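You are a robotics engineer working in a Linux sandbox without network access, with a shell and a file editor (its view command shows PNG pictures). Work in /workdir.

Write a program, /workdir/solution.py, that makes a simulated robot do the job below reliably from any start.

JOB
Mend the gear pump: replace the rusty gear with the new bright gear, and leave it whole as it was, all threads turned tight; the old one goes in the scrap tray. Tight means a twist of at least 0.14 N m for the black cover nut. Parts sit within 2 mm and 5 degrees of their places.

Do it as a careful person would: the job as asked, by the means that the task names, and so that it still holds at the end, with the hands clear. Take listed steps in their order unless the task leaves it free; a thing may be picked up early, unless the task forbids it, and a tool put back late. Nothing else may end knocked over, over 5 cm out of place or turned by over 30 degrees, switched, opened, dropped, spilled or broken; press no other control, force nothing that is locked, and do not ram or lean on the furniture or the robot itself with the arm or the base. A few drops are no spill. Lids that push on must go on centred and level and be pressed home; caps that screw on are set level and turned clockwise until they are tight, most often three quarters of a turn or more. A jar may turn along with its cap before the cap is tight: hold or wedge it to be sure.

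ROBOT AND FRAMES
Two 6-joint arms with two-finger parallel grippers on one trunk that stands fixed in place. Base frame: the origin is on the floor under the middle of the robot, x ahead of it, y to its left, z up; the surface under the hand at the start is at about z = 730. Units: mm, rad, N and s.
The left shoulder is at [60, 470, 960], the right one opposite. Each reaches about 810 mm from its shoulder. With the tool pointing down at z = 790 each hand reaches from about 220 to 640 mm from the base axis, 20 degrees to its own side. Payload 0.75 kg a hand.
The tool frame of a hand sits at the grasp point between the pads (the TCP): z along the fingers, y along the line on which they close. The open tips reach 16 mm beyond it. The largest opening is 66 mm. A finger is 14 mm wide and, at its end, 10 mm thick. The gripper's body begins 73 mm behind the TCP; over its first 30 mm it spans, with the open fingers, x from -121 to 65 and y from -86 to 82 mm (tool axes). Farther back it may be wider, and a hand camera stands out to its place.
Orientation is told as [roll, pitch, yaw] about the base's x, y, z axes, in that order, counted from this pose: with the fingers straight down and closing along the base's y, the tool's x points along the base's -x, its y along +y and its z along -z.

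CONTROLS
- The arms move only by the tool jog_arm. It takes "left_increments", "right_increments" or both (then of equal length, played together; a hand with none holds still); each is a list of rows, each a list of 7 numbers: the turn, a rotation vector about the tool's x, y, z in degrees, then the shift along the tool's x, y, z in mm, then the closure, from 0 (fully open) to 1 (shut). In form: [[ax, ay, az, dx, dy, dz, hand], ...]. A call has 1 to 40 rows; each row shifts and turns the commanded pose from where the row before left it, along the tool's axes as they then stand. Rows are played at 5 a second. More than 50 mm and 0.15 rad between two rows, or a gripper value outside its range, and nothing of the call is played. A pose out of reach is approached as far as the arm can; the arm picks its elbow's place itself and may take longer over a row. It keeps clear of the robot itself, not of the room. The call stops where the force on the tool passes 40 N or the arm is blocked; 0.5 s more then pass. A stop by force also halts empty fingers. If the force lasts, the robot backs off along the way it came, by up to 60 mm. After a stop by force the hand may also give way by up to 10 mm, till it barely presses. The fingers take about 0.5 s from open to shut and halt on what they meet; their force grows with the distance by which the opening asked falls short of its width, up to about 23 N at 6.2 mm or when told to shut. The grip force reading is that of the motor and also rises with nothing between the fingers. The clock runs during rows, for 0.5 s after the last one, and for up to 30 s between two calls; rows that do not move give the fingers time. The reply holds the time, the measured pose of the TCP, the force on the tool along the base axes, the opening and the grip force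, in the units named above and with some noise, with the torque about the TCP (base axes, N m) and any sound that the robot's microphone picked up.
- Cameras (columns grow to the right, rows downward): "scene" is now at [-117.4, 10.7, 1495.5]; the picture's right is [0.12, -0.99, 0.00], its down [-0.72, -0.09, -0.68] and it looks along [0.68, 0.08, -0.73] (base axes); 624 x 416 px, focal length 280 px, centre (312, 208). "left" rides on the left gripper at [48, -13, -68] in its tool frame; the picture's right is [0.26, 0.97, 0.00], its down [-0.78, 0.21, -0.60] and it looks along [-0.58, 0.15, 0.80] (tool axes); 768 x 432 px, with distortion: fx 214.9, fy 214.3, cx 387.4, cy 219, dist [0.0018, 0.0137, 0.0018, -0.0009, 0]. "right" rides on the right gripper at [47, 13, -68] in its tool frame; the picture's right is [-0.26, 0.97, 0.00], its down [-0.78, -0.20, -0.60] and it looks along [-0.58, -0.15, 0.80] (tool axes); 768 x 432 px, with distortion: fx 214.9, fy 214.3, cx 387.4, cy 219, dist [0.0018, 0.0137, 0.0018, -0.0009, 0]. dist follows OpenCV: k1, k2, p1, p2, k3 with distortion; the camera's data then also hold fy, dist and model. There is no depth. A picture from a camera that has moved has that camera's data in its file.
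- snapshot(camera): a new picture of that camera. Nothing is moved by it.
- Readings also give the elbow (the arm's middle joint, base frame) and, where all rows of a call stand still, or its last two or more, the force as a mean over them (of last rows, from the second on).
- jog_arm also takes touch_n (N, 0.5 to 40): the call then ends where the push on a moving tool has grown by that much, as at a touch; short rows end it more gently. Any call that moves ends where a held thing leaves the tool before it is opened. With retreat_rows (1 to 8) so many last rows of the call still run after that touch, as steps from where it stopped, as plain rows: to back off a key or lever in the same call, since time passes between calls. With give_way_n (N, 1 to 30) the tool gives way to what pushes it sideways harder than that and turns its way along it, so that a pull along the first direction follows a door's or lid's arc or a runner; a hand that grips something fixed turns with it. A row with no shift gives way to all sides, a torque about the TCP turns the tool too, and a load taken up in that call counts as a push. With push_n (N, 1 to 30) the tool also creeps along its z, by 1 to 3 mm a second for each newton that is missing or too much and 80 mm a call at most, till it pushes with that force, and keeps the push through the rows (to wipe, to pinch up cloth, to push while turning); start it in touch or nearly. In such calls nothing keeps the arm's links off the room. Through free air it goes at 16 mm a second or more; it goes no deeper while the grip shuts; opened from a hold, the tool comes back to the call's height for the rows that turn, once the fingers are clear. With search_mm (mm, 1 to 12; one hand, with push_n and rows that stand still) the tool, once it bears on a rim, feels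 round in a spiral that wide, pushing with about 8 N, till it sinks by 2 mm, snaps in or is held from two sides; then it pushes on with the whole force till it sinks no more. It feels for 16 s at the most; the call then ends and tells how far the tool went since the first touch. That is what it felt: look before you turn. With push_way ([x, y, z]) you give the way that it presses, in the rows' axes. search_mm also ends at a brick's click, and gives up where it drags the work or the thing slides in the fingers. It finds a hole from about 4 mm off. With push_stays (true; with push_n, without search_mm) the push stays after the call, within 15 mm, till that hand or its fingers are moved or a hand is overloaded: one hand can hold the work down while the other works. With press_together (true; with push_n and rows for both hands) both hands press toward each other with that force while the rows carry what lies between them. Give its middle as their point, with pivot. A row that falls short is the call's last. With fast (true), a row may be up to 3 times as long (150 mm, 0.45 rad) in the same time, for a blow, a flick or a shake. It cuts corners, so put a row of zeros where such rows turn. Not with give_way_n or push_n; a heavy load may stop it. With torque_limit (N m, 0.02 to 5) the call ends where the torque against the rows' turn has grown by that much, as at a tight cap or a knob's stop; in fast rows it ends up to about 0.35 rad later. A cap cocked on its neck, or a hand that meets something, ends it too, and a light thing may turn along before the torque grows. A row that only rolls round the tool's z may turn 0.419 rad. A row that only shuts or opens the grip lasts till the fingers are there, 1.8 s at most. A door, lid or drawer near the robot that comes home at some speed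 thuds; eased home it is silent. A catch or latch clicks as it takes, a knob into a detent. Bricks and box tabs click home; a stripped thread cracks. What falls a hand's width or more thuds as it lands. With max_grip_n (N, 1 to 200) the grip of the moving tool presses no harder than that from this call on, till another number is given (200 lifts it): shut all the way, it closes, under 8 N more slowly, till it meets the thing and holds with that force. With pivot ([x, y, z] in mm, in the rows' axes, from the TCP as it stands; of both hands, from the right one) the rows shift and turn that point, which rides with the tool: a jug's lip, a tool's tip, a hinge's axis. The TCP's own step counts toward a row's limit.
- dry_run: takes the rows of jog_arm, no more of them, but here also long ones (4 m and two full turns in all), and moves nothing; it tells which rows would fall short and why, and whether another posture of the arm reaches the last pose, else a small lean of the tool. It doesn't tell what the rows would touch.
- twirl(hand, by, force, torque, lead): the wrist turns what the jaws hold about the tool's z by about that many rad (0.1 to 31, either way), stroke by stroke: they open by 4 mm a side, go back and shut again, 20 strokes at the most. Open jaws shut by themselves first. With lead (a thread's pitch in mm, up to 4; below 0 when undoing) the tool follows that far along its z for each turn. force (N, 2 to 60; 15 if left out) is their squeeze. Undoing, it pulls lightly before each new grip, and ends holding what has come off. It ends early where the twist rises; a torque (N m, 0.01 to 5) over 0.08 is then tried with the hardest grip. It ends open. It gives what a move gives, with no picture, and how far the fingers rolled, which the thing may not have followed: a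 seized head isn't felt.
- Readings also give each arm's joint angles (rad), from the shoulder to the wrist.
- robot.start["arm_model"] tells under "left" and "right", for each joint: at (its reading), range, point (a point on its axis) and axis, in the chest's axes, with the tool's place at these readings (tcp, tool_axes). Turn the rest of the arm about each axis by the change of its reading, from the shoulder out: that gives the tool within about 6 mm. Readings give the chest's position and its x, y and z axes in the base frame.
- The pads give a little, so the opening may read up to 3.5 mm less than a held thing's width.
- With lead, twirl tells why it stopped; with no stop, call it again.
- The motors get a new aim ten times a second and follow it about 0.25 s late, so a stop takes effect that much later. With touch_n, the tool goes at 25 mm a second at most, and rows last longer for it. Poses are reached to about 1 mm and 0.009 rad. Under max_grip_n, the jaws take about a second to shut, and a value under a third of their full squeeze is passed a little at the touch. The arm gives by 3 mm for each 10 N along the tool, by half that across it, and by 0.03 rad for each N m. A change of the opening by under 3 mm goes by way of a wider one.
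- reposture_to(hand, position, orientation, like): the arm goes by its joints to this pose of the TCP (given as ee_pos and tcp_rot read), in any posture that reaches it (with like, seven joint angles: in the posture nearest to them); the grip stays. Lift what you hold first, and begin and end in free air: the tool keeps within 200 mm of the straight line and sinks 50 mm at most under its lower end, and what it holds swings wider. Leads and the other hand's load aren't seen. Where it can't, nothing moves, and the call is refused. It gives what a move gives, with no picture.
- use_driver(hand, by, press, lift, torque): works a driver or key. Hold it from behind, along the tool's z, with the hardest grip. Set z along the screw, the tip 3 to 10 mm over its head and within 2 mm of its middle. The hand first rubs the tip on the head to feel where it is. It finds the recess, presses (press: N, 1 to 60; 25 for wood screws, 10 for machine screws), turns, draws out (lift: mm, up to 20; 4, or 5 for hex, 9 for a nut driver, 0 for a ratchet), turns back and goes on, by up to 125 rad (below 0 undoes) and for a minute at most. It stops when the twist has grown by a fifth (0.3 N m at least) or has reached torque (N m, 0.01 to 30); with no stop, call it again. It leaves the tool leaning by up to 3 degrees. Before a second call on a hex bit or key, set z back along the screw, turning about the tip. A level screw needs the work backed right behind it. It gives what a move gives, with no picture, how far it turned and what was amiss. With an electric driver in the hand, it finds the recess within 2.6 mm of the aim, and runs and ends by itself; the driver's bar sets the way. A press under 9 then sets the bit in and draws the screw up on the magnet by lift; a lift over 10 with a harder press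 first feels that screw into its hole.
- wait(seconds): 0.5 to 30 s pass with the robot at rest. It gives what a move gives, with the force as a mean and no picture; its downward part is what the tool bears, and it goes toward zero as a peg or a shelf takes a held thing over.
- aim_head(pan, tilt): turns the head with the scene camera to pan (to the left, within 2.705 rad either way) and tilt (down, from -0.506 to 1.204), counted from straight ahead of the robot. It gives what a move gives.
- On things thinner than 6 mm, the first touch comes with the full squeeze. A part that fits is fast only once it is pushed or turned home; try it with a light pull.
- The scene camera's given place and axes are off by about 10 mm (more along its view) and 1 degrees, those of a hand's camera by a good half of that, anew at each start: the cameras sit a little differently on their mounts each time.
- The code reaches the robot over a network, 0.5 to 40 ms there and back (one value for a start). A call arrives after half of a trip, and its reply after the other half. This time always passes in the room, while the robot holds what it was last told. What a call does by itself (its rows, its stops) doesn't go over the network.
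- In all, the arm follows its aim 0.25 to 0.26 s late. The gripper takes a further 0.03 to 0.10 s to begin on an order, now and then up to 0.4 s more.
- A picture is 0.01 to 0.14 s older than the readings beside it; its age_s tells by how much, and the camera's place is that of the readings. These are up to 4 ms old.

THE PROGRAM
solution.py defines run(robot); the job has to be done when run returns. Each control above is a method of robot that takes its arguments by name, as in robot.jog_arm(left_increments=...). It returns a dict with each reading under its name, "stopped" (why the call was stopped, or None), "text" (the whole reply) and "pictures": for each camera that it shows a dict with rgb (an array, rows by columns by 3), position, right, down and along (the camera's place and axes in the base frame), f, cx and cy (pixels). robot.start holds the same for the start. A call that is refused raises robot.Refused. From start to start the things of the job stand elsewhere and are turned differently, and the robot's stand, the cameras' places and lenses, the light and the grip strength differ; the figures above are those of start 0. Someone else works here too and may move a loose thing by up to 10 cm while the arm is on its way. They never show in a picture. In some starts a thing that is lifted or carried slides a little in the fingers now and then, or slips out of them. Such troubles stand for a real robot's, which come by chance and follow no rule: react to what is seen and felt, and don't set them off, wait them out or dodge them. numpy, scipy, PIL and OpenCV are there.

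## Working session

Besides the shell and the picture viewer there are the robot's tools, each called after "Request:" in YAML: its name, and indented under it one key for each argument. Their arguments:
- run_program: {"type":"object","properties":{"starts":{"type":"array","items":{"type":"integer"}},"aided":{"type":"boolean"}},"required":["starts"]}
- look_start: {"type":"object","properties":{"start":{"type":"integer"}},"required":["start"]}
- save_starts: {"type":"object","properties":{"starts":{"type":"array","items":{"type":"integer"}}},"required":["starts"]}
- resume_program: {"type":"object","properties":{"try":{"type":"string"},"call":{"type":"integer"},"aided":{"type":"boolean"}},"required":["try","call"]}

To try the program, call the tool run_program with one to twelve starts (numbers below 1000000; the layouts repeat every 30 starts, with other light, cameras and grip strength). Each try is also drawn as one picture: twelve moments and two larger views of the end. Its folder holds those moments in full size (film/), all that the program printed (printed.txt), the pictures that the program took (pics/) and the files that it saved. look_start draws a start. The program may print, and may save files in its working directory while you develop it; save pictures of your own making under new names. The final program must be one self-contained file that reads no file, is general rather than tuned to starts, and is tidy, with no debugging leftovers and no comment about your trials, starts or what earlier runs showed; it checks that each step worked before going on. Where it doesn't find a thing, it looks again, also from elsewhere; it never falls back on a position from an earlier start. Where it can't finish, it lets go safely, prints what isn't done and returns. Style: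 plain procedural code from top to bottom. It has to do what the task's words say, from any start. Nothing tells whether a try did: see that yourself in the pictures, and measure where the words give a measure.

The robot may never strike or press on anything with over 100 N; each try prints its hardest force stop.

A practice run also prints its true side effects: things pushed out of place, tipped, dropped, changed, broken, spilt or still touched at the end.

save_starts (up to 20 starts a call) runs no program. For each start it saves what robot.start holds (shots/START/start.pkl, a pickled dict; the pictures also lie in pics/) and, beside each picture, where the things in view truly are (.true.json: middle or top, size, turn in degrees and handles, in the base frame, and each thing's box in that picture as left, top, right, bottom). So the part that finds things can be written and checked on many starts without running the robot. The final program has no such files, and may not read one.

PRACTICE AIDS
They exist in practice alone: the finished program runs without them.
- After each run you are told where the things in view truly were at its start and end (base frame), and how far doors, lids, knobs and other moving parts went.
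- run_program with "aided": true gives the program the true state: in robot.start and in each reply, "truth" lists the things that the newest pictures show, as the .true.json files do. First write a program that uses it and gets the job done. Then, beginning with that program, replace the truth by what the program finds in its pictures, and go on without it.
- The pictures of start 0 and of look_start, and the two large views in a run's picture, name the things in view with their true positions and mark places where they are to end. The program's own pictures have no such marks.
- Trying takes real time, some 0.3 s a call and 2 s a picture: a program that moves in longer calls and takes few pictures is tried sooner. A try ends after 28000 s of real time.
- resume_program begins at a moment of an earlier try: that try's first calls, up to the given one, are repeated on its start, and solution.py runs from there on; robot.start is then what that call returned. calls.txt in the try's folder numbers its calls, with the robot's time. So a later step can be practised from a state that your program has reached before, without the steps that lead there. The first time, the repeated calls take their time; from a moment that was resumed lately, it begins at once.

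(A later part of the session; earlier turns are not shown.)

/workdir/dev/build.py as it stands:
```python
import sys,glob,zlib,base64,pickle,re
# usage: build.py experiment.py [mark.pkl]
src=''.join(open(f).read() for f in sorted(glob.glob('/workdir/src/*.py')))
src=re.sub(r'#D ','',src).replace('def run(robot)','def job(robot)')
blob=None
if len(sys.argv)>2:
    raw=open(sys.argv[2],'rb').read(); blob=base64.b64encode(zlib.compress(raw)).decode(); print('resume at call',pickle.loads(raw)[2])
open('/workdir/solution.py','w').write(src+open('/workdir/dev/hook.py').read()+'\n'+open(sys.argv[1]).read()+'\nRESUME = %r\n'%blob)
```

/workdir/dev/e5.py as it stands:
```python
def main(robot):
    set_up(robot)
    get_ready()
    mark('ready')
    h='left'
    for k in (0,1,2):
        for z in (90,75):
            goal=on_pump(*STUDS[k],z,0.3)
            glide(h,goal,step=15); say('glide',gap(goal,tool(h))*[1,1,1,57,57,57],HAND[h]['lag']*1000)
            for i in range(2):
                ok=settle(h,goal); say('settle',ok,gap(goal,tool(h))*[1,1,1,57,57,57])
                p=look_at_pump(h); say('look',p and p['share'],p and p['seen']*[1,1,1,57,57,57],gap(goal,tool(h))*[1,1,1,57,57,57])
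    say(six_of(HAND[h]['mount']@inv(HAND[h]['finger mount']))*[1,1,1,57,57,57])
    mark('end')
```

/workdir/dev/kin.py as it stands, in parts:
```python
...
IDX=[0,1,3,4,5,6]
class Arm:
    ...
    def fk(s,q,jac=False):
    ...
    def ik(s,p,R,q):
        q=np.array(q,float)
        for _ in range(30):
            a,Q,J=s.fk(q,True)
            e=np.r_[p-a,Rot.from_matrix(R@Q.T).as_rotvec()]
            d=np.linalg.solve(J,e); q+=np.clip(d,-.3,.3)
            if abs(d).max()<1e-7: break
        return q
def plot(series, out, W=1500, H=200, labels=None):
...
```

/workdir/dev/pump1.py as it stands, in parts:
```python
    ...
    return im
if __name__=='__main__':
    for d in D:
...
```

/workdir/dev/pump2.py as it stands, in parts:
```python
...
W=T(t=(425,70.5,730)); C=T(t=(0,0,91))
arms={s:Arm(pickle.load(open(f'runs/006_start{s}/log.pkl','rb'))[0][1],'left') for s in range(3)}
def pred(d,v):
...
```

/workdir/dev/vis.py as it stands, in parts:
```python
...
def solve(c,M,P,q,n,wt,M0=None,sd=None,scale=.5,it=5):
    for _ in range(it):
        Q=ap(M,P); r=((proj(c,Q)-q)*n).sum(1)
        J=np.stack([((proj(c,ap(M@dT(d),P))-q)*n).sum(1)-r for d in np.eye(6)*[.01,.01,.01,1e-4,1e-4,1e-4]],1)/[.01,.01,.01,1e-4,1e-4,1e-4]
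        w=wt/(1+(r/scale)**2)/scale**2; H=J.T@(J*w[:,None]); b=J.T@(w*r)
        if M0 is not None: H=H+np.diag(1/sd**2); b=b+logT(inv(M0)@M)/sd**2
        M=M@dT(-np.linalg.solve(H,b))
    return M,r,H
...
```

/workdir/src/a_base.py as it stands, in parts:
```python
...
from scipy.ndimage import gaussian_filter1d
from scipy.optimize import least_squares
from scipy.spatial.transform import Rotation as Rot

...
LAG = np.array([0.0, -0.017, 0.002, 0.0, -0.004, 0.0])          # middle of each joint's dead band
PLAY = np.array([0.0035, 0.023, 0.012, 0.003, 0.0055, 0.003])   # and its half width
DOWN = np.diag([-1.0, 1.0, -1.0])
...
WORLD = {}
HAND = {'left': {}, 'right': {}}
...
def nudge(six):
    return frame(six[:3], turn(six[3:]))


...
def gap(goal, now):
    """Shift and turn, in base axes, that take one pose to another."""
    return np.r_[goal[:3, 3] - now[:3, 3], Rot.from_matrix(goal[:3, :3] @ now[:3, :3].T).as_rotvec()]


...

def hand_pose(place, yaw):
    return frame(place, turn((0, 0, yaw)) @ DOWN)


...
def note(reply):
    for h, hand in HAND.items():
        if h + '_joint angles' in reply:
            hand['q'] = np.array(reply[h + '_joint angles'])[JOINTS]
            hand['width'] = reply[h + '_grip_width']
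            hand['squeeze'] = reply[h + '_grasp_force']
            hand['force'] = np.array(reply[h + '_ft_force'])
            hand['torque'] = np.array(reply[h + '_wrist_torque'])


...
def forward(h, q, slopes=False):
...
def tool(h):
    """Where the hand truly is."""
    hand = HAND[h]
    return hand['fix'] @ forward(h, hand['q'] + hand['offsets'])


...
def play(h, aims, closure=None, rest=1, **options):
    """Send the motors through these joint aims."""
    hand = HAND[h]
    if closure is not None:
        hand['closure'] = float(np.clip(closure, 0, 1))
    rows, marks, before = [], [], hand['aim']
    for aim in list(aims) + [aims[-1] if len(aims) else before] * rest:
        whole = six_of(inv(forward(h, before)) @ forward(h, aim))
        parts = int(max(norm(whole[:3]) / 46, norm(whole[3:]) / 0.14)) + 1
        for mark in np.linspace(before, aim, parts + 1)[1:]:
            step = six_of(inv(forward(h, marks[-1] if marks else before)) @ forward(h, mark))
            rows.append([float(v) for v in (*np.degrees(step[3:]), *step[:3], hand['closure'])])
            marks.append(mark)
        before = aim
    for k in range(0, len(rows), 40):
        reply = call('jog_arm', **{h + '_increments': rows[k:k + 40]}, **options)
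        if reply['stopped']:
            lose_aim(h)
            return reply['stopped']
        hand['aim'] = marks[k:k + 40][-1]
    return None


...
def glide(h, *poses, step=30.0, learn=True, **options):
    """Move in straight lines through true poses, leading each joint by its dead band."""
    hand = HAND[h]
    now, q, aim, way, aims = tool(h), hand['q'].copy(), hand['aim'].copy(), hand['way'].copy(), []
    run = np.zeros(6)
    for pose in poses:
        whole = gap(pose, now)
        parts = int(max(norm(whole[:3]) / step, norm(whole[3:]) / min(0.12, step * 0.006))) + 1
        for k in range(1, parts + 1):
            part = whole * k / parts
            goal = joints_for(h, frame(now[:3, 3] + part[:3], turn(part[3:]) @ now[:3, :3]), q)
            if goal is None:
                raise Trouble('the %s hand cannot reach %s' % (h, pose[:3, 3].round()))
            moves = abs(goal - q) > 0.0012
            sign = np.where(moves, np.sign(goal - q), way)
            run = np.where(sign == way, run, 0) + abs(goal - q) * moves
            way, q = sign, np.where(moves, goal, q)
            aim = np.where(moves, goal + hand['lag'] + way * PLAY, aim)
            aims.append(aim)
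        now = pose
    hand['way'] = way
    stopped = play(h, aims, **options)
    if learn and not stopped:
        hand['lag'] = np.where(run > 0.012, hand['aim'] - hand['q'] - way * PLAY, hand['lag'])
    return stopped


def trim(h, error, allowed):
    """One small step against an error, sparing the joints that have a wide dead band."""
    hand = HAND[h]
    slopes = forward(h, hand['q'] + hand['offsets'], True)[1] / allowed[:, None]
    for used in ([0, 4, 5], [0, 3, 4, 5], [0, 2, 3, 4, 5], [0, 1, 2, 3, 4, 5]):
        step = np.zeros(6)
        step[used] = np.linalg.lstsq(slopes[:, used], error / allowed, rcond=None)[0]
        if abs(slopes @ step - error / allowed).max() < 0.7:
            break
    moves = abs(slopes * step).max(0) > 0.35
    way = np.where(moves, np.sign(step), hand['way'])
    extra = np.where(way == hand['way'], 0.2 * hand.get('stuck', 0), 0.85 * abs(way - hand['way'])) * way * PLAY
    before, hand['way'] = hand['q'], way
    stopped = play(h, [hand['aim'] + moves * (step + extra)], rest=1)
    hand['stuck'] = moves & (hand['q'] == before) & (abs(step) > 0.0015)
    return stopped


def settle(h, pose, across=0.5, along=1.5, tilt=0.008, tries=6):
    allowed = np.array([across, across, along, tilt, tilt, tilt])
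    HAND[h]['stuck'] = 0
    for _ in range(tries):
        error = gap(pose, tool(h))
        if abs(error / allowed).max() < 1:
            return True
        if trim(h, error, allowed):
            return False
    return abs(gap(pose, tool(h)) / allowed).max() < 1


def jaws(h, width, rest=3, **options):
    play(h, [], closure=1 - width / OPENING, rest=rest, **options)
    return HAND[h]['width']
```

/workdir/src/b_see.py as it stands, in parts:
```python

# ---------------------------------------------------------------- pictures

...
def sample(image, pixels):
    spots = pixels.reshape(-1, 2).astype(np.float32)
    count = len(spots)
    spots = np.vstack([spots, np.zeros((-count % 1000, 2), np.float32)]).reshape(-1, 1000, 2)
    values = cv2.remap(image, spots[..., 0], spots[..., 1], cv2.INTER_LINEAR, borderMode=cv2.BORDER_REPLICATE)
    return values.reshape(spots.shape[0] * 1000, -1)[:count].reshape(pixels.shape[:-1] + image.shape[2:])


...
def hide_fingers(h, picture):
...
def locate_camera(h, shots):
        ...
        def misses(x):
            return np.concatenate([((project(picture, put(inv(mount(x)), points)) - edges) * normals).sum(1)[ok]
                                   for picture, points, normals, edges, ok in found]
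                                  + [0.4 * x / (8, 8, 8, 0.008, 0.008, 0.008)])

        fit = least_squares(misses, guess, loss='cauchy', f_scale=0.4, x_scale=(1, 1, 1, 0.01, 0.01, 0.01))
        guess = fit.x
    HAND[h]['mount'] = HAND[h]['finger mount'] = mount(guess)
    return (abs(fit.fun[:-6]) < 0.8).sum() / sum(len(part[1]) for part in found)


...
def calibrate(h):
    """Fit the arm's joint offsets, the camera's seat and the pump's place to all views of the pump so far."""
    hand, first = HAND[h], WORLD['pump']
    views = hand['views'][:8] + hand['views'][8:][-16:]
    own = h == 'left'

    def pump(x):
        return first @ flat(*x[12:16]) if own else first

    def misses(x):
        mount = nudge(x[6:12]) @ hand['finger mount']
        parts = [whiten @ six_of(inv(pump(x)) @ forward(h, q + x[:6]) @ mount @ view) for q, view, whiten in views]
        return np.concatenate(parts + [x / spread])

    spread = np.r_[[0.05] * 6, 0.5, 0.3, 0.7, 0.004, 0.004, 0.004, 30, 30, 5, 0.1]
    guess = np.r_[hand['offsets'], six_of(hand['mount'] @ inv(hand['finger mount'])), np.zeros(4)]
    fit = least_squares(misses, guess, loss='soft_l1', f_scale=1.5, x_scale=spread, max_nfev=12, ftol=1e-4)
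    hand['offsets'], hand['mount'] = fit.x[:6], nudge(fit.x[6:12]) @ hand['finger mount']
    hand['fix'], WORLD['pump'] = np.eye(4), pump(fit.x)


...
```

Request:
run_program:
  starts: [0,1]

```text
start 0: the program ran to its end; ended at 106 s after 104 calls; force stops 0; side effects: none; picture: runs/008_start0/film.png
truly, at the start (base frame, mm): bright gear middle [484.0, -128.0, 764.0], turned -99.0 degrees; blue gear housing middle [425.0, 70.0, 792.0], turned -90.0 degrees; gold pump cover middle [425.0, 70.0, 814.0], turned -90.0 degrees; black cover nut middle [425.0, 116.0, 827.0], turned -90.0 degrees; black cover nut middle [407.0, 27.0, 827.0], turned -90.0 degrees; black cover nut middle [442.0, 27.0, 827.0], turned -90.0 degrees; scrap tray top [334.0, -110.0, 734.0], turned 162.0 degrees; yellow nut driver middle [495.0, 230.0, 804.0], turned -90.0 degrees; scrap tray middle [334.0, -110.0, 744.0], turned 162.0 degrees; forged piston middle [315.0, -341.0, 791.0], turned -90.0 degrees; gear carton middle [484.0, -128.0, 740.0], turned -99.0 degrees; black guide plate middle [293.0, 478.0, 764.0], turned -90.0 degrees
truly, at the end (base frame, mm): bright gear middle [484.0, -128.0, 764.0], turned -99.0 degrees; blue gear housing middle [425.0, 70.0, 792.0], turned -90.0 degrees; gold pump cover middle [425.0, 70.0, 814.0], turned -90.0 degrees; black cover nut middle [425.0, 116.0, 827.0], turned -90.0 degrees; black cover nut middle [407.0, 27.0, 827.0], turned -90.0 degrees; black cover nut middle [442.0, 27.0, 827.0], turned -90.0 degrees; scrap tray top [334.0, -110.0, 734.0], turned 162.0 degrees; forged piston middle [315.0, -341.0, 791.0], turned -90.0 degrees; gear carton middle [484.0, -128.0, 740.0], turned -99.0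 degrees; yellow nut driver middle [495.0, 230.0, 804.0], turned -90.0 degrees; scrap tray middle [334.0, -110.0, 744.0], turned 162.0 degrees; gear pump leaflet middle [688.0, 103.0, 863.0], turned -81.0 degrees; red pin button middle [315.0, -447.0, 747.0], turned 90.0 degrees; steel wrist pin middle [315.0, -495.0, 769.0], turned 90.0 degrees
calls 104 cpu 8

start 1: the program ran to its end; ended at 26 s after 22 calls; force stops 0; side effects: none; picture: runs/008_start1/film.png
truly, at the start (base frame, mm): bright gear middle [407.0, -144.0, 764.0], turned -78.0 degrees; blue gear housing middle [425.0, 71.0, 792.0], turned -90.0 degrees; gold pump cover middle [425.0, 71.0, 814.0], turned -90.0 degrees; black cover nut middle [425.0, 116.0, 827.0], turned -90.0 degrees; black cover nut middle [407.0, 27.0, 827.0], turned -90.0 degrees; black cover nut middle [442.0, 27.0, 827.0], turned -90.0 degrees; scrap tray top [328.0, 8.0, 734.0], turned 90.0 degrees; scrap tray middle [328.0, 8.0, 744.0], turned 90.0 degrees; gear carton middle [407.0, -144.0, 740.0], turned -78.0 degrees; yellow nut driver middle [495.0, 230.0, 804.0], turned -90.0 degrees; forged piston middle [315.0, -341.0, 791.0], turned -90.0 degrees; gear pump leaflet middle [695.0, 55.0, 863.0], turned -83.0 degrees; black guide plate middle [293.0, 478.0, 764.0], turned -90.0 degrees
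truly, at the end (base frame, mm): bright gear middle [407.0, -144.0, 764.0], turned -78.0 degrees; blue gear housing middle [425.0, 71.0, 792.0], turned -90.0 degrees; gold pump cover middle [425.0, 71.0, 814.0], turned -90.0 degrees; black cover nut middle [425.0, 116.0, 827.0], turned -90.0 degrees; black cover nut middle [407.0, 27.0, 827.0], turned -90.0 degrees; black cover nut middle [442.0, 27.0, 827.0], turned -90.0 degrees; scrap tray top [328.0, 8.0, 734.0], turned 90.0 degrees; scrap tray middle [328.0, 8.0, 744.0], turned 90.0 degrees; forged piston middle [315.0, -341.0, 791.0], turned -90.0 degrees; yellow nut driver middle [495.0, 230.0, 804.0], turned -90.0 degrees; gear carton middle [407.0, -144.0, 740.0], turned -78.0 degrees; gear pump leaflet middle [695.0, 55.0, 863.0], turned -83.0 degrees; red pin button middle [315.0, -447.0, 747.0], turned 90.0 degrees; steel wrist pin middle [315.0, -495.0, 769.0], turned 90.0 degrees
one]) for k in (-1, 0, 1)) / 3
              ~~~^^^^^^^^^^^^^^^^^^^^^^^^^^^^^^^^^^^^^^^^^^^^^^^^^^^^^^^^^^^^^^^^
  File "solution.py", line 349, in <genexpr>
    profile = sum(sample(image, lines + k * across[:, None]) for k in (-1, 0, 1)) / 3
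                  ~~~~~~^^^^^^^^^^^^^^^^^^^^^^^^^^^^^^^^^^^^
  File "solution.py", line 251, in sample
    values = cv2.remap(image, spots[..., 0], spots[..., 1], cv2.INTER_LINEAR, borderMode=cv2.BORDER_REPLICATE)
cv2.error: OpenCV(4.12.0) /io/opencv/modules/imgproc/src/imgwarp.cpp:1703: error: (-215:Assertion failed) !_map1.empty() in function 'remap'


calls 22 cpu 2
```

```bash
cd /workdir && cat runs/008_start0/notes.txt; head -12 runs/008_start1/notes.txt; ls runs/008_start1/pics
```

```text
3: scene pump [439.   89.  777.3   0.    0.    0. ]
10: fingers 0.82 [ 56.26  -9.75 -75.49]
12: view 0.92 [ -9.6  -17.71  -0.98   0.78  -1.46   0.57] [-0. -0. -0. -0.  0. -0.] [439.   89.  777.3   0.    0.    0. ]
14: view 0.95 [-10.77 -18.3   -0.6    1.02  -1.53   0.23] [-0. -0. -0. -0.  0. -0.] [439.   89.  777.3   0.    0.    0. ]
16: view 0.88 [-10.69 -17.73  -2.28   1.16  -1.51   0.17] [-0. -0. -0. -0.  0. -0.] [439.   89.  777.3   0.    0.    0. ]
18: view 0.95 [-10.53 -18.53  -1.1    0.76  -1.45   0.28] [-0. -0. -0. -0.  0. -0.] [439.   89.  777.3   0.    0.    0. ]
20: view 0.81 [-10.95 -18.43  -0.44   0.67  -1.33   0.3 ] [-0. -0. -0. -0.  0. -0.] [439.   89.  777.3   0.    0.    0. ]
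22: view 0.86 [-11.33 -18.52  -1.42   0.46  -1.42   0.51] [-0. -0. -0. -0.  0. -0.] [439.   89.  777.3   0.    0.    0. ]
22: MARK ready
23: glide [-0.   -2.09  0.36 -0.13  0.13  0.03] [ -2.97  -9.64   5.47   1.37 -12.52  -2.14]
29: settle False [-1.15 -0.78  0.99 -0.04  0.36  0.13]
30: look 0.84 [-11.38 -18.37  -2.32   0.81  -1.11   0.16] [ 0.35 -1.86  1.45  0.34  1.05 -0.85]
36: settle False [ 0.32  0.5  -0.28 -0.1  -0.11  0.05]
37: look 0.83 [-11.84 -18.38  -1.69   0.81  -1.07   0.24] [-0.05  0.49  0.31 -0.12 -0.02  0.1 ]
38: glide [ 0.77  0.3  -0.31  0.14  0.04  0.02] [-2.97 -6.47  0.8   1.37 -8.75 -2.14]
44: settle False [ 0.6  -0.25  2.41 -0.09 -0.21  0.07]
45: look 0.86 [-11.87 -18.89  -1.63   0.81  -1.17   0.06] [ 0.39 -0.93  2.57  0.08 -0.46 -0.01]
50: settle True [-0.31  0.06 -0.85 -0.35 -0.37 -0.08]
51: look 0.82 [-12.15 -18.26  -2.36   0.88  -1.05   0.13] [-0.33  0.76 -1.68 -0.44 -0.18 -0.13]
52: glide [-0.97  2.51  0.44 -0.22  0.06  0.03] [ -5.58 -22.5   29.84   1.37 -24.04  -4.83]
58: settle False [ 0.68  0.24 -0.02  0.4   0.2   0.37]
59: look 0.88 [-11.66 -19.03  -0.09   0.55  -1.48   0.42] [ 2.48  0.57  0.23 -0.04  0.11  1.06]
61: settle True [ 0.21 -0.47  0.24  0.2   0.17 -0.15]
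62: look 0.89 [-12.08 -18.99  -0.52   0.61  -1.45   0.43] [-0.24 -0.51 -0.08  0.26  0.18 -0.1 ]
63: glide [ 0.83 -2.73  2.25  0.01  0.13 -0.39] [ -5.58 -10.78  29.84   1.37  -4.03  -4.83]
69: settle False [-0.03  0.23 -2.06  0.01  0.12  0.02]
70: look 0.87 [-12.51 -19.34  -0.16   0.64  -1.46   0.37] [-0.52 -0.58 -1.84  0.24  0.08 -0.09]
76: settle False [-1.23  0.56 -1.42  0.07  0.3  -0.15]
77: look 0.87 [-12.6  -19.7   -0.6    0.61  -1.45   0.41] [-1.29  0.22 -1.86  0.07  0.29 -0.07]
78: glide [ 2.54 -5.13  6.84 -1.21 -1.   -0.06] [ -3.4  -13.43  11.89   1.37 -11.03  -3.69]
84: settle False [ 1.73 -0.86  6.63  0.06 -0.72  0.24]
85: look 0.63 [-12.82 -19.21  -1.33   0.24  -1.39   0.57] [ 1.68  2.19  6.46 -1.03 -0.73  1.2 ]
91: settle False [ 4.23 -3.46  3.9  -0.71 -0.66  0.12]
92: look 0.69 [-12.06 -18.77  -1.21   0.73  -1.36   0.57] [ 4.75 -5.14  3.72  0.29 -0.72 -0.08]
93: glide [ 1.5  -2.75  1.49 -0.47 -0.18 -0.16] [ -3.4   -4.7  -10.2    4.25 -11.03  -3.69]
99: settle False [ 0.88  0.09  3.66 -0.24 -0.28 -0.24]
100: look 0.56 [-12.41 -18.66  -2.02  -0.41  -0.82   0.65] [ 1.07  1.14  3.4  -1.11  0.07 -0.15]
103: settle True [-0.23 -0.2   0.95  0.01 -0.01 -0.02]
104: look 0.77 [-12.67 -19.39  -0.69   0.74  -1.54   0.56] [-1.95 -2.21  2.44  1.11 -0.89 -0.11]
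104: [-0.  0. -0.  0.  0.  0.]
104: MARK end
3: scene pump [415.   87.  777.3   0.    0.    0. ]
10: fingers 0.83 [ 40.8  -10.   -53.22]
12: view 0.93 [ 12.71 -25.01   0.11   0.5   -2.53  -5.74] [-0. -0.  0.  0.  0.  0.] [415.   87.  777.3   0.    0.   -0. ]
14: view 0.84 [ 11.47 -23.35  -0.55   0.88  -2.43  -6.06] [-0. -0.  0.  0.  0.  0.] [415.   87.  777.3   0.    0.   -0. ]
16: view 0.83 [ 10.71 -18.79  -1.59   1.25  -2.42  -5.98] [-0. -0.  0.  0.  0.  0.] [415.   87.  777.3   0.    0.   -0. ]
18: view 0.94 [ 11.35 -24.71   0.49   0.73  -2.46  -5.82] [-0. -0.  0.  0.  0.  0.] [415.   87.  777.3   0.    0.   -0. ]
20: view 0.8 [ 13.22 -23.74  -0.02   0.73  -2.45  -5.78] [-0. -0.  0.  0.  0.  0.] [415.   87.  777.3   0.    0.   -0. ]
22: Traceback (most recent call last):
  File "solution.py", line 632, in run
    main(robot)
    ~~~~^^^^^^^
  File "solution.py", line 641, in main
000_left.json
000_left.png
000_right.json
000_right.png
000_scene.json
000_scene.png
003_scene.json
003_scene.png
006_left.json
006_left.png
008_left.json
008_left.png
011_left.json
011_left.png
013_left.json
013_left.png
016_left.json
016_left.png
018_left.json
018_left.png
021_left.json
021_left.png
023_left.json
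023_left.png
025_left.json
025_left.png
```

```bash
cd /workdir && cat > dev/rl.py <<'E'
import sys,pickle,numpy as np,cv2,glob,os,re,types
np.set_printoptions(precision=2,suppress=True,linewidth=220)
def lib():
    src=''.join(open(f).read() for f in sorted(glob.glob('/workdir/src/*.py')))
    m=types.ModuleType('S'); m.say=print; m.mark=lambda n:None; exec(compile(re.sub(r'#D ','',src),'lib','exec'),m.__dict__); open('/tmp/lib.py','w').write(src); return m
def folder(r): return r if os.path.isdir(str(r)) else sorted(glob.glob('/workdir/runs/%s*'%r))[0]
def load(r): return pickle.load(open(folder(r)+'/log.pkl','rb'))
def pic(S,e):
    hands,world=pickle.loads(e['state'])
    for h in hands: S.HAND[h].clear(); S.HAND[h].update(hands[h],views=[])
    S.WORLD.clear(); S.WORLD.update(world)
    c=e['args']['camera']; p=dict(e['reply']['pictures'][c]); p['rgb']=cv2.imdecode(p['rgb'],1); p['image']=p['rgb'].astype(np.float32)
    if c!='scene' and 'mount' in S.HAND[c]: S.hide_fingers(c,p)
    return p
if __name__=='__main__':
    L=load(sys.argv[1]); a,b=int(sys.argv[2]),int(sys.argv[3]); h=sys.argv[4] if len(sys.argv)>4 else 'left'; mode=sys.argv[5] if len(sys.argv)>5 else 'c'
    S=lib(); pq=None
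    for e in L:
        r=e['reply']
        if h+'_joint angles' not in r:
            if a<=e['n']<=b: print(e['n'],'snap',e['args']['camera'])
            continue
        q=np.array(r[h+'_joint angles'])[[0,1,3,4,5,6]]
        if a<=e['n']<=b:
            rows=e['args'].get(h+'_increments',[]); opt={k:v for k,v in e['args'].items() if 'increments' not in k}
            if mode=='j': print(e['n'],e['stack'][-3:-1],len(rows),'q',q,'dq',np.round((q-(pq if pq is not None else q))*1000),'lag before',np.round((e['aim'][h]-(pq if pq is not None else q))*1000))
            else: print(e['n'],e['name'][:5],e['stack'][-2],len(rows),'P',e['tool'][h][:3,3].round(1),np.degrees(S.Rot.from_matrix(e['tool'][h][:3,:3]@S.DOWN).as_rotvec()).round(1),'F',r[h+'_ft_force'],'T',r[h+'_wrist_torque'],'w',r[h+'_grip_width'],r[h+'_grasp_force'],opt or '',r['stopped'] or '',[l for l in r['text'].split('\n') if not re.match('(time|left|right|chest|head|truth)',l)] or '')
        pq=q
E
python3 dev/rl.py 008_start0 50 104 left j
```

```text
50 ['settle', 'trim'] 2 q [0.77 0.66 1.29 0.   1.2  1.06] dq [  0.   0. -14.   0.  20.   4.] lag before [ -7.   8.  19.  -1. -15.  -1.]
51 snap left
52 ['main', 'glide'] 8 q [0.9  0.87 0.85 0.   1.42 1.19] dq [ 138.  208. -435.   -1.  221.  136.] lag before [ -7.   8.   3.  -1. -12.   3.]
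53 ['settle', 'trim'] 2 q [0.9  0.86 0.89 0.01 1.4  1.19] dq [ -5.  -7.  32.   7. -14.   0.] lag before [ -2.   1.  18.   7. -19.  -2.]
54 ['settle', 'trim'] 2 q [0.9  0.85 0.87 0.   1.4  1.19] dq [  2.  -7. -14.  -7.   0.   0.] lag before [ -6. -48.  36.   3. -30.  -2.]
55 ['settle', 'trim'] 2 q [0.9  0.85 0.89 0.01 1.4  1.19] dq [ 3. -6. 21.  3.  0.  2.] lag before [  1. -50.  26.   1. -30.  -2.]
56 ['settle', 'trim'] 2 q [0.9  0.84 0.9  0.01 1.38 1.19] dq [ -3.  -3.  10.   0. -21.  -4.] lag before [ -2. -44.  33.   6. -18.  -4.]
57 ['settle', 'trim'] 2 q [0.9  0.84 0.89 0.01 1.39 1.19] dq [ -2.   0. -12.   0.  11.  -3.] lag before [ -8. -41.  23.   6. -18. -10.]
58 ['settle', 'trim'] 2 q [0.9  0.84 0.9  0.01 1.39 1.18] dq [ 3. -2.  9.  2. -7. -4.] lag before [ -6. -41.   7.   6. -11.  -7.]
59 snap left
60 ['settle', 'trim'] 2 q [0.9  0.84 0.9  0.01 1.38 1.2 ] dq [-5. -1.  2.  2. -4. 16.] lag before [ -0. -39.  23.   4. -17.  -3.]
61 ['settle', 'trim'] 2 q [0.9  0.84 0.9  0.01 1.38 1.2 ] dq [ 0.  0.  0.  0. -1.  0.] lag before [ -5. -38.  21.   2. -18.   1.]
62 snap left
63 ['main', 'glide'] 3 q [0.9  0.85 0.94 0.01 1.33 1.2 ] dq [  0.  10.  40.  -2. -46.   5.] lag before [ -5. -38.  21.   2. -20.   1.]
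64 ['settle', 'trim'] 2 q [0.9  0.87 0.9  0.01 1.36 1.2 ] dq [  4.  17. -42.   0.  30.  -8.] lag before [ -1.  12.  12.   4. -10.  -4.]
65 ['settle', 'trim'] 2 q [0.9  0.87 0.9  0.01 1.36 1.2 ] dq [-4.  0. -2.  0.  0.  3.] lag before [ -4.   7.   3.   6. -10.  -7.]
66 ['settle', 'trim'] 2 q [0.9  0.87 0.91 0.01 1.37 1.2 ] dq [ 0.  0. 14.  5.  2.  2.] lag before [-8.  7.  5.  6. -8. -1.]
67 ['settle', 'trim'] 2 q [0.9  0.87 0.89 0.   1.36 1.2 ] dq [  2.   4. -23. -10.  -6.  -2.] lag before [ -1.   7.  16.   3. -10.  -3.]
68 ['settle', 'trim'] 2 q [0.9  0.86 0.93 0.01 1.35 1.19] dq [  0. -11.  41.  10. -12.  -5.] lag before [ -1.   3.   9.   4. -17.  -9.]
69 ['settle', 'trim'] 2 q [0.9  0.86 0.91 0.01 1.36 1.2 ] dq [  0.  -1. -20.  -5.   9.   5.] lag before [ -8. -35.  12.   6. -11.  -4.]
70 snap left
71 ['settle', 'trim'] 2 q [0.9  0.86 0.91 0.01 1.35 1.2 ] dq [ 0.  0.  0.  0. -5.  2.] lag before [ -9. -34.  -4.   3.  -8.  -0.]
72 ['settle', 'trim'] 2 q [0.9  0.86 0.92 0.   1.35 1.2 ] dq [ 3. -2. 13. -4. -6.  0.] lag before [ -1. -34.  22.   1. -20.  -2.]
73 ['settle', 'trim'] 2 q [0.9  0.86 0.9  0.   1.36 1.2 ] dq [ -1.   5. -21.   0.  16.   3.] lag before [ -1. -32.  17.   3. -16.  -2.]
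74 ['settle', 'trim'] 2 q [0.9  0.86 0.9  0.02 1.36 1.19] dq [  0.   2.   1.  13.  -2. -12.] lag before [-7. 11. -2. 11. -7. -5.]
75 ['settle', 'trim'] 2 q [0.9  0.87 0.92 0.   1.36 1.2 ] dq [  0.   2.  14. -14.  -1.  11.] lag before [ -7.   9.  26.   1. -22.  -3.]
76 ['settle', 'trim'] 2 q [0.9  0.87 0.9  0.   1.36 1.2 ] dq [  0.   0. -19.   0.   3.   0.] lag before [-7.  7. 12. -1. -9. -1.]
77 snap left
78 ['main', 'glide'] 4 q [0.85 0.99 0.63 0.01 1.54 1.15] dq [ -49.  129. -270.    3.  173.  -49.] lag before [-7.  7. -3.  7. -9. -9.]
79 ['settle', 'trim'] 2 q [0.85 1.01 0.58 0.01 1.54 1.15] dq [  3.  12. -42.   0.   0.  -2.] lag before [-7. 10. -0.  4. -6. -7.]
80 ['settle', 'trim'] 2 q [0.85 1.   0.62 0.01 1.53 1.15] dq [ -2. -10.  35.   0.  -5.   2.] lag before [ -2.  -2.  19.   4. -18.  -5.]
81 ['settle', 'trim'] 2 q [0.85 0.99 0.58 0.01 1.55 1.16] dq [  2.  -2. -41.   2.  15.   3.] lag before [ -6. -46.  29.   4. -21.   2.]
82 ['settle', 'trim'] 2 q [0.85 0.99 0.63 0.   1.52 1.16] dq [ -2.   0.  49.  -7. -28.   2.] lag before [ -1. -44.  29.   2. -22.  -1.]
83 ['settle', 'trim'] 2 q [0.85 0.99 0.57 0.   1.56 1.16] dq [  2.  -2. -56.   3.  39.  -4.] lag before [ -6. -44.  26.   3. -15.  -3.]
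84 ['settle', 'trim'] 2 q [0.85 0.99 0.63 0.02 1.51 1.15] dq [ -3.   0.  58.  13. -42.  -7.] lag before [ -1. -42.  37.  10. -30.  -8.]
85 snap left
86 ['settle', 'trim'] 2 q [0.85 0.96 0.69 0.02 1.48 1.17] dq [ -6. -37.  63.   3. -40.  20.] lag before [ -5. -42.  35.   0. -23.  -1.]
87 ['settle', 'trim'] 2 q [0.85 0.95 0.69 0.02 1.48 1.16] dq [ 2. -7. -5. -3.  2. -7.] lag before [ -4. -47.  32.  -1. -23.  -1.]
88 ['settle', 'trim'] 2 q [0.85 0.95 0.69 0.02 1.48 1.16] dq [-2.  0.  0.  1. -2. -4.] lag before [  0. -40.   4.   2. -10.  -4.]
89 ['settle', 'trim'] 2 q [0.85 0.95 0.7  0.02 1.47 1.17] dq [ 0. -1. 12.  0. -5. 12.] lag before [ -5. -40.  31.   3. -23.  -0.]
90 ['settle', 'trim'] 2 q [0.85 0.95 0.69 0.02 1.47 1.17] dq [ 2.  0. -9.  0. -4. -3.] lag before [  1. -39.  27.   3. -22.  -1.]
91 ['settle', 'trim'] 2 q [0.85 0.94 0.72 0.02 1.47 1.16] dq [ 0. -6. 30.  2.  4. -4.] lag before [ -0. -39.  12.   5. -18.  -9.]
92 snap left
93 ['main', 'glide'] 2 q [0.85 0.98 0.68 0.   1.47 1.17] dq [  4.  41. -37. -16.   0.   7.] lag before [ -8. -33.   7.   3. -10.  -5.]
94 ['settle', 'trim'] 2 q [0.85 1.   0.65 0.01 1.46 1.17] dq [  1.  14. -31.   4.  -6.  -1.] lag before [  0.  18. -22.   1.  -1.  -4.]
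95 ['settle', 'trim'] 2 q [0.85 1.   0.65 0.01 1.49 1.16] dq [-1.  0. -4.  2. 27. -6.] lag before [ -1.   4.   4.   5. -13. -11.]
96 ['settle', 'trim'] 2 q [0.85 1.   0.65 0.01 1.48 1.16] dq [-2.  0. -1.  1. -7.  0.] lag before [ -7.   4.   8.   3. -13.  -5.]
97 ['settle', 'trim'] 2 q [0.85 1.   0.67 0.   1.47 1.17] dq [  2.   1.  20.  -7. -11.   4.] lag before [ -6.   4.   9.   2. -20.  -5.]
98 ['settle', 'trim'] 2 q [0.85 1.   0.62 0.01 1.51 1.17] dq [  1.   2. -45.   4.  37.   2.] lag before [-0.  3. 13.  0. -9.  0.]
99 ['settle', 'trim'] 2 q [0.85 1.   0.66 0.01 1.48 1.17] dq [  0.   0.  35.   0. -33.   3.] lag before [ -1.   1.  19.   4. -25.  -2.]
100 snap left
101 ['settle', 'trim'] 2 q [0.85 0.99 0.69 0.02 1.46 1.15] dq [ -7. -14.  30.  12. -21. -17.] lag before [ -8.   1.  27.   4. -23.  -5.]
102 ['settle', 'trim'] 2 q [0.84 0.98 0.68 0.02 1.46 1.16] dq [-1. -7. -7.  4.  5.  3.] lag before [ -8. -47.  32.   6. -27.  -4.]
103 ['settle', 'trim'] 2 q [0.84 0.98 0.69 0.02 1.45 1.16] dq [  0.  -2.  14.  -2. -12.   2.] lag before [ -7. -40.   5.   4. -12.   3.]
104 snap left
```

```bash
cd /workdir && cat > /tmp/t.py <<'E'
import sys; sys.path.insert(0,'dev')
from kin import *
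np.set_printoptions(precision=4,suppress=True,linewidth=200)
L=pickle.load(open('runs/007_start0/log.pkl','rb')); A=Arm(L[0][1],'left')
B=[];E=[]
for t,r in L:
    if 'cmd' not in r: continue
    q=np.array(r['left_joint angles'])[IDX]; qc=A.ik(*r['cmd'],q); p,R=A.fk(q)
    B.append(qc-q); E.append(np.r_[p-r['cmd'][0],np.array(r['left_ee_pos'])-r['cmd'][0]])
B=np.array(B);E=np.array(E)
u=np.array([.665,-.747,0]); t=np.array([.747,.665,0])
plot([[B[:,j]] for j in range(6)]+[[E[:,:3]@u,E[:,3:]@u],[E[:,:3]@t,E[:,3:]@t]],'/tmp/a.png',H=130)
E
python3 /tmp/t.py
```

```text
(no output)
```

View /tmp/a.png

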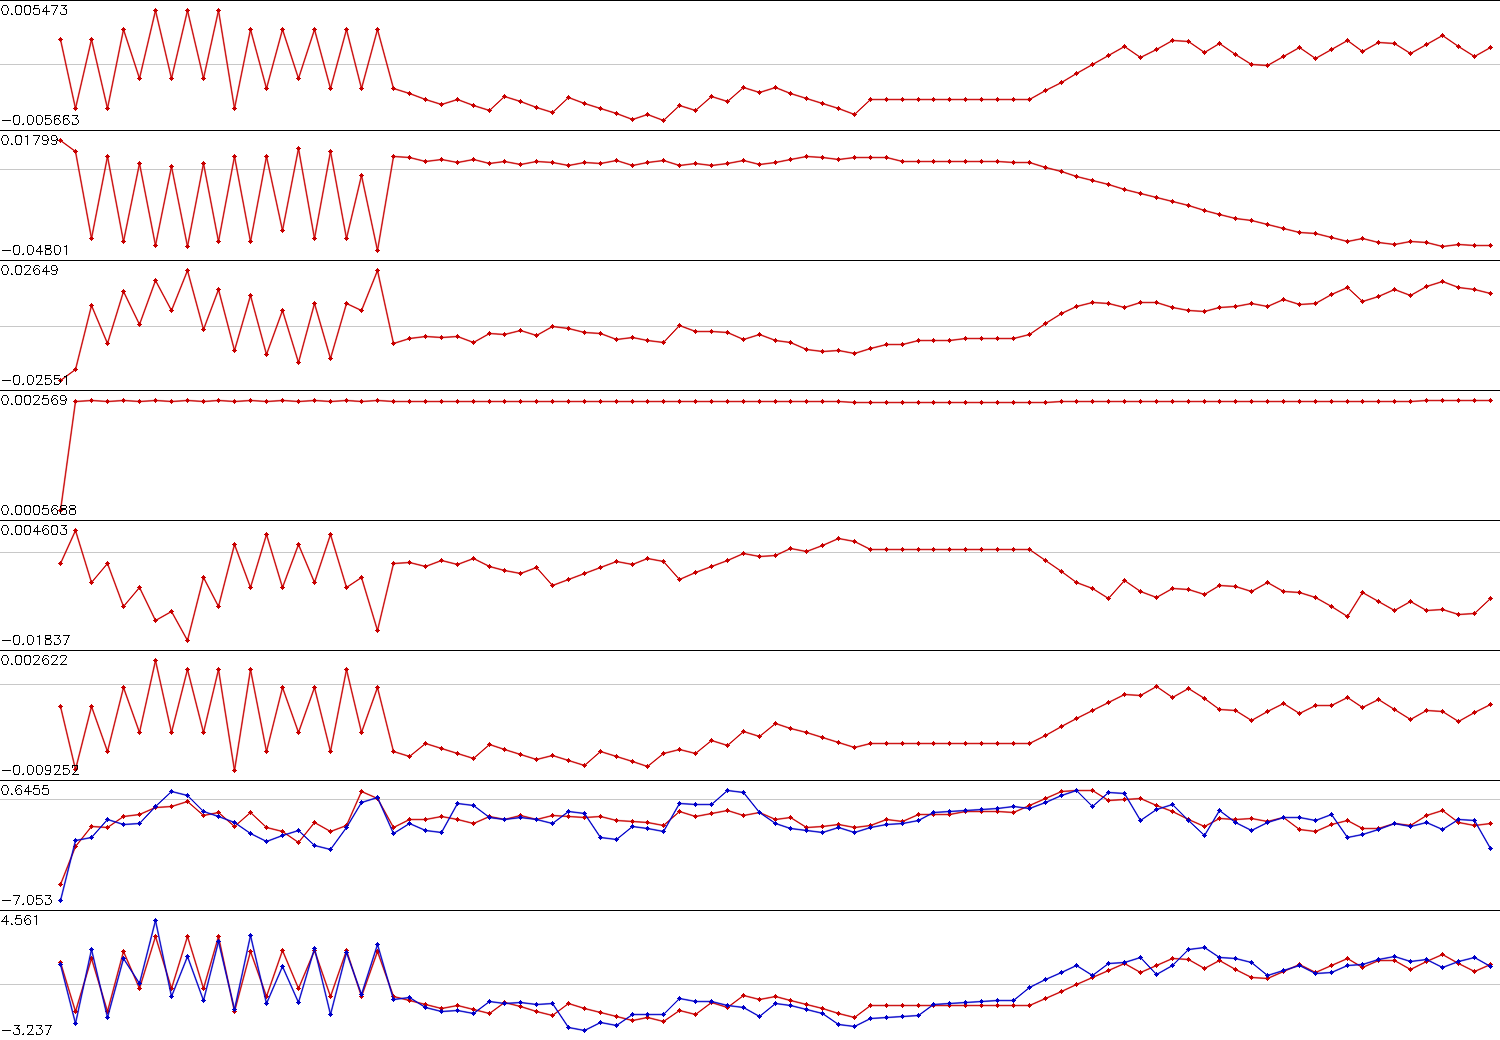

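```bash
cd /workdir && python3 - <<'E'
import re
a=open('src/a_base.py').read()
a=a.replace("from scipy.optimize import least_squares\n","")
a=a.replace("PLAY = np.array([0.0035, 0.023, 0.012, 0.003, 0.0055, 0.003])","PLAY = np.array([0.0030, 0.023, 0.008, 0.002, 0.003, 0.003])")
a=a.replace('''def hand_pose(''','''def robust_fit(misses, guess, spread, rounds=5):
    """Parameters near zero, within about their spread, that make the misses small; far ones count less."""
    x = np.array(guess, float)
    for _ in range(rounds):
        miss = misses(x)
        slopes = np.array([misses(x + d) - miss for d in np.diag(spread * 1e-4)]).T * 1e4
        weight = 1 / (1 + miss ** 2 / 4)
        x -= spread * np.linalg.solve(slopes.T @ (slopes * weight[:, None]) + np.eye(len(x)),
                                      slopes.T @ (weight * miss) + x / spread)
    return x


def hand_pose(''')
a=a.replace("hand['lag'] = np.where(run > 0.012, hand['aim'] - hand['q'] - way * PLAY, hand['lag'])","hand['lag'] = hand['lag'] + 0.3 * (run > 0.02) * (hand['aim'] - hand['q'] - way * PLAY - hand['lag'])")
i=a.index('def trim('); j=a.index('def jaws(')
a=a[:i]+'''def trim(h, error, allowed):
    """One small step against an error, sparing the joints that have a wide dead band."""
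    hand = HAND[h]
    slopes = forward(h, hand['q'] + hand['offsets'], True)[1] / allowed[:, None]
    for used in ([0, 4], [0, 4, 5], [0, 3, 4, 5], [0, 2, 3, 4, 5], [0, 1, 2, 3, 4, 5]):
        step = np.zeros(6)
        step[used] = np.linalg.lstsq(slopes[:, used], error / allowed, rcond=None)[0]
        if abs(slopes @ step - error / allowed).max() < 0.8:
            break
    moves = abs(slopes * step).max(0) > 0.4
    way = np.where(moves, np.sign(step), hand['way'])
    extra = np.where(way == hand['way'], 0.25 * hand['stuck'], 0.7 * abs(way - hand['way'])) * way * PLAY
    before, hand['way'] = hand['q'], way
    stopped = play(h, [hand['aim'] + moves * (0.8 * step + extra)], rest=1)
    hand['stuck'] = moves & (hand['q'] == before)
    return stopped


def settle(h, pose, across=0.5, along=3.0, tilt=0.015, tries=10):
    allowed = np.array([across, across, along, tilt, tilt, tilt])
    HAND[h]['stuck'] = 0
    for _ in range(tries):
        error = gap(pose, tool(h))
        if abs(error / allowed).max() < 1:
            return True
        if trim(h, error, allowed):
            return False
    return abs(gap(pose, tool(h)) / allowed).max() < 1


'''+a[j:]
open('src/a_base.py','w').write(a)
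b=open('src/b_see.py').read()
b=b.replace('''.sum(1)[ok]
                                   for picture, points, normals, edges, ok in found]
                                  + [0.4 * x / (8, 8, 8, 0.008, 0.008, 0.008)])

        fit = least_squares(misses, guess, loss='cauchy', f_scale=0.4, x_scale=(1, 1, 1, 0.01, 0.01, 0.01))
        guess = fit.x''','''.sum(1)[ok]
                                   for picture, points, normals, edges, ok in found]) / 0.25

        guess = robust_fit(misses, guess, np.array([8, 8, 8, 0.005, 0.005, 0.005]))''')
b=b.replace("(abs(fit.fun[:-6]) < 0.8).sum()","(abs(misses(guess)) < 3).sum()")
b=b.replace("return np.concatenate(parts + [x / spread])","return np.concatenate(parts)")
b=b.replace('''    fit = least_squares(misses, guess, loss='soft_l1', f_scale=1.5, x_scale=spread, max_nfev=12, ftol=1e-4)
    hand['offsets'], hand['mount'] = fit.x[:6], nudge(fit.x[6:12]) @ hand['finger mount']
    hand['fix'], WORLD['pump'] = np.eye(4), pump(fit.x)''','''    x = robust_fit(misses, guess, spread, 12 if len(views) < 4 else 3)
    hand['offsets'], hand['mount'] = x[:6], nudge(x[6:12]) @ hand['finger mount']
    hand['fix'], WORLD['pump'] = np.eye(4), pump(x)''')
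b=b.replace("np.zeros((-count % 1000, 2), np.float32)","np.zeros((1000 - count % 1000, 2), np.float32)")
b=b.replace("    return values.reshape(spots.shape[0] * 1000, -1)[:count].reshape(pixels.shape[:-1] + image.shape[2:])","    return values.reshape((-1,) + image.shape[2:])[:count].reshape(pixels.shape[:-1] + image.shape[2:])")
open('src/b_see.py','w').write(b)
E
python3 dev/build.py dev/e5.py && python3 -c "import solution"
```

```text
(no output)
```

Request:
run_program:
  starts: [0,1]

```text
start 0: the program ran to its end; ended at 71 s after 69 calls; force stops 0; side effects: none; picture: runs/009_start0/film.png
truly, at the start (base frame, mm): bright gear middle [484.0, -128.0, 764.0], turned -99.0 degrees; blue gear housing middle [425.0, 70.0, 792.0], turned -90.0 degrees; gold pump cover middle [425.0, 70.0, 814.0], turned -90.0 degrees; black cover nut middle [425.0, 116.0, 827.0], turned -90.0 degrees; black cover nut middle [407.0, 27.0, 827.0], turned -90.0 degrees; black cover nut middle [442.0, 27.0, 827.0], turned -90.0 degrees; scrap tray top [334.0, -110.0, 734.0], turned 162.0 degrees; yellow nut driver middle [495.0, 230.0, 804.0], turned -90.0 degrees; scrap tray middle [334.0, -110.0, 744.0], turned 162.0 degrees; forged piston middle [315.0, -341.0, 791.0], turned -90.0 degrees; gear carton middle [484.0, -128.0, 740.0], turned -99.0 degrees; black guide plate middle [293.0, 478.0, 764.0], turned -90.0 degrees
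truly, at the end (base frame, mm): bright gear middle [484.0, -128.0, 764.0], turned -99.0 degrees; blue gear housing middle [425.0, 70.0, 792.0], turned -90.0 degrees; gold pump cover middle [425.0, 70.0, 814.0], turned -90.0 degrees; black cover nut middle [425.0, 116.0, 827.0], turned -90.0 degrees; black cover nut middle [407.0, 27.0, 827.0], turned -90.0 degrees; black cover nut middle [442.0, 27.0, 827.0], turned -90.0 degrees; scrap tray top [334.0, -110.0, 734.0], turned 162.0 degrees; forged piston middle [315.0, -341.0, 791.0], turned -90.0 degrees; gear carton middle [484.0, -128.0, 740.0], turned -99.0 degrees; scrap tray middle [334.0, -110.0, 744.0], turned 162.0 degrees; yellow nut driver middle [495.0, 230.0, 804.0], turned -90.0 degrees; gear pump leaflet middle [688.0, 103.0, 863.0], turned -81.0 degrees; red pin button middle [315.0, -447.0, 747.0], turned 90.0 degrees; steel wrist pin middle [315.0, -495.0, 769.0], turned 90.0 degrees
calls 69 cpu 9

start 1: the program ran to its end; ended at 64 s after 63 calls; force stops 0; side effects: none; picture: runs/009_start1/film.png
truly, at the start (base frame, mm): bright gear middle [407.0, -144.0, 764.0], turned -78.0 degrees; blue gear housing middle [425.0, 71.0, 792.0], turned -90.0 degrees; gold pump cover middle [425.0, 71.0, 814.0], turned -90.0 degrees; black cover nut middle [425.0, 116.0, 827.0], turned -90.0 degrees; black cover nut middle [407.0, 27.0, 827.0], turned -90.0 degrees; black cover nut middle [442.0, 27.0, 827.0], turned -90.0 degrees; scrap tray top [328.0, 8.0, 734.0], turned 90.0 degrees; scrap tray middle [328.0, 8.0, 744.0], turned 90.0 degrees; gear carton middle [407.0, -144.0, 740.0], turned -78.0 degrees; yellow nut driver middle [495.0, 230.0, 804.0], turned -90.0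 degrees; forged piston middle [315.0, -341.0, 791.0], turned -90.0 degrees; gear pump leaflet middle [695.0, 55.0, 863.0], turned -83.0 degrees; black guide plate middle [293.0, 478.0, 764.0], turned -90.0 degrees
truly, at the end (base frame, mm): bright gear middle [407.0, -144.0, 764.0], turned -78.0 degrees; blue gear housing middle [425.0, 71.0, 792.0], turned -90.0 degrees; gold pump cover middle [425.0, 71.0, 814.0], turned -90.0 degrees; black cover nut middle [425.0, 116.0, 827.0], turned -90.0 degrees; black cover nut middle [407.0, 27.0, 827.0], turned -90.0 degrees; black cover nut middle [442.0, 27.0, 827.0], turned -90.0 degrees; scrap tray top [328.0, 8.0, 734.0], turned 90.0 degrees; scrap tray middle [328.0, 8.0, 744.0], turned 90.0 degrees; forged piston middle [315.0, -341.0, 791.0], turned -90.0 degrees; gear carton middle [407.0, -144.0, 740.0], turned -78.0 degrees; yellow nut driver middle [495.0, 230.0, 804.0], turned -90.0 degrees; gear pump leaflet middle [695.0, 55.0, 863.0], turned -83.0 degrees; red pin button middle [315.0, -447.0, 747.0], turned 90.0 degrees; steel wrist pin middle [315.0, -495.0, 769.0], turned 90.0 degrees
calls 63 cpu 10
```

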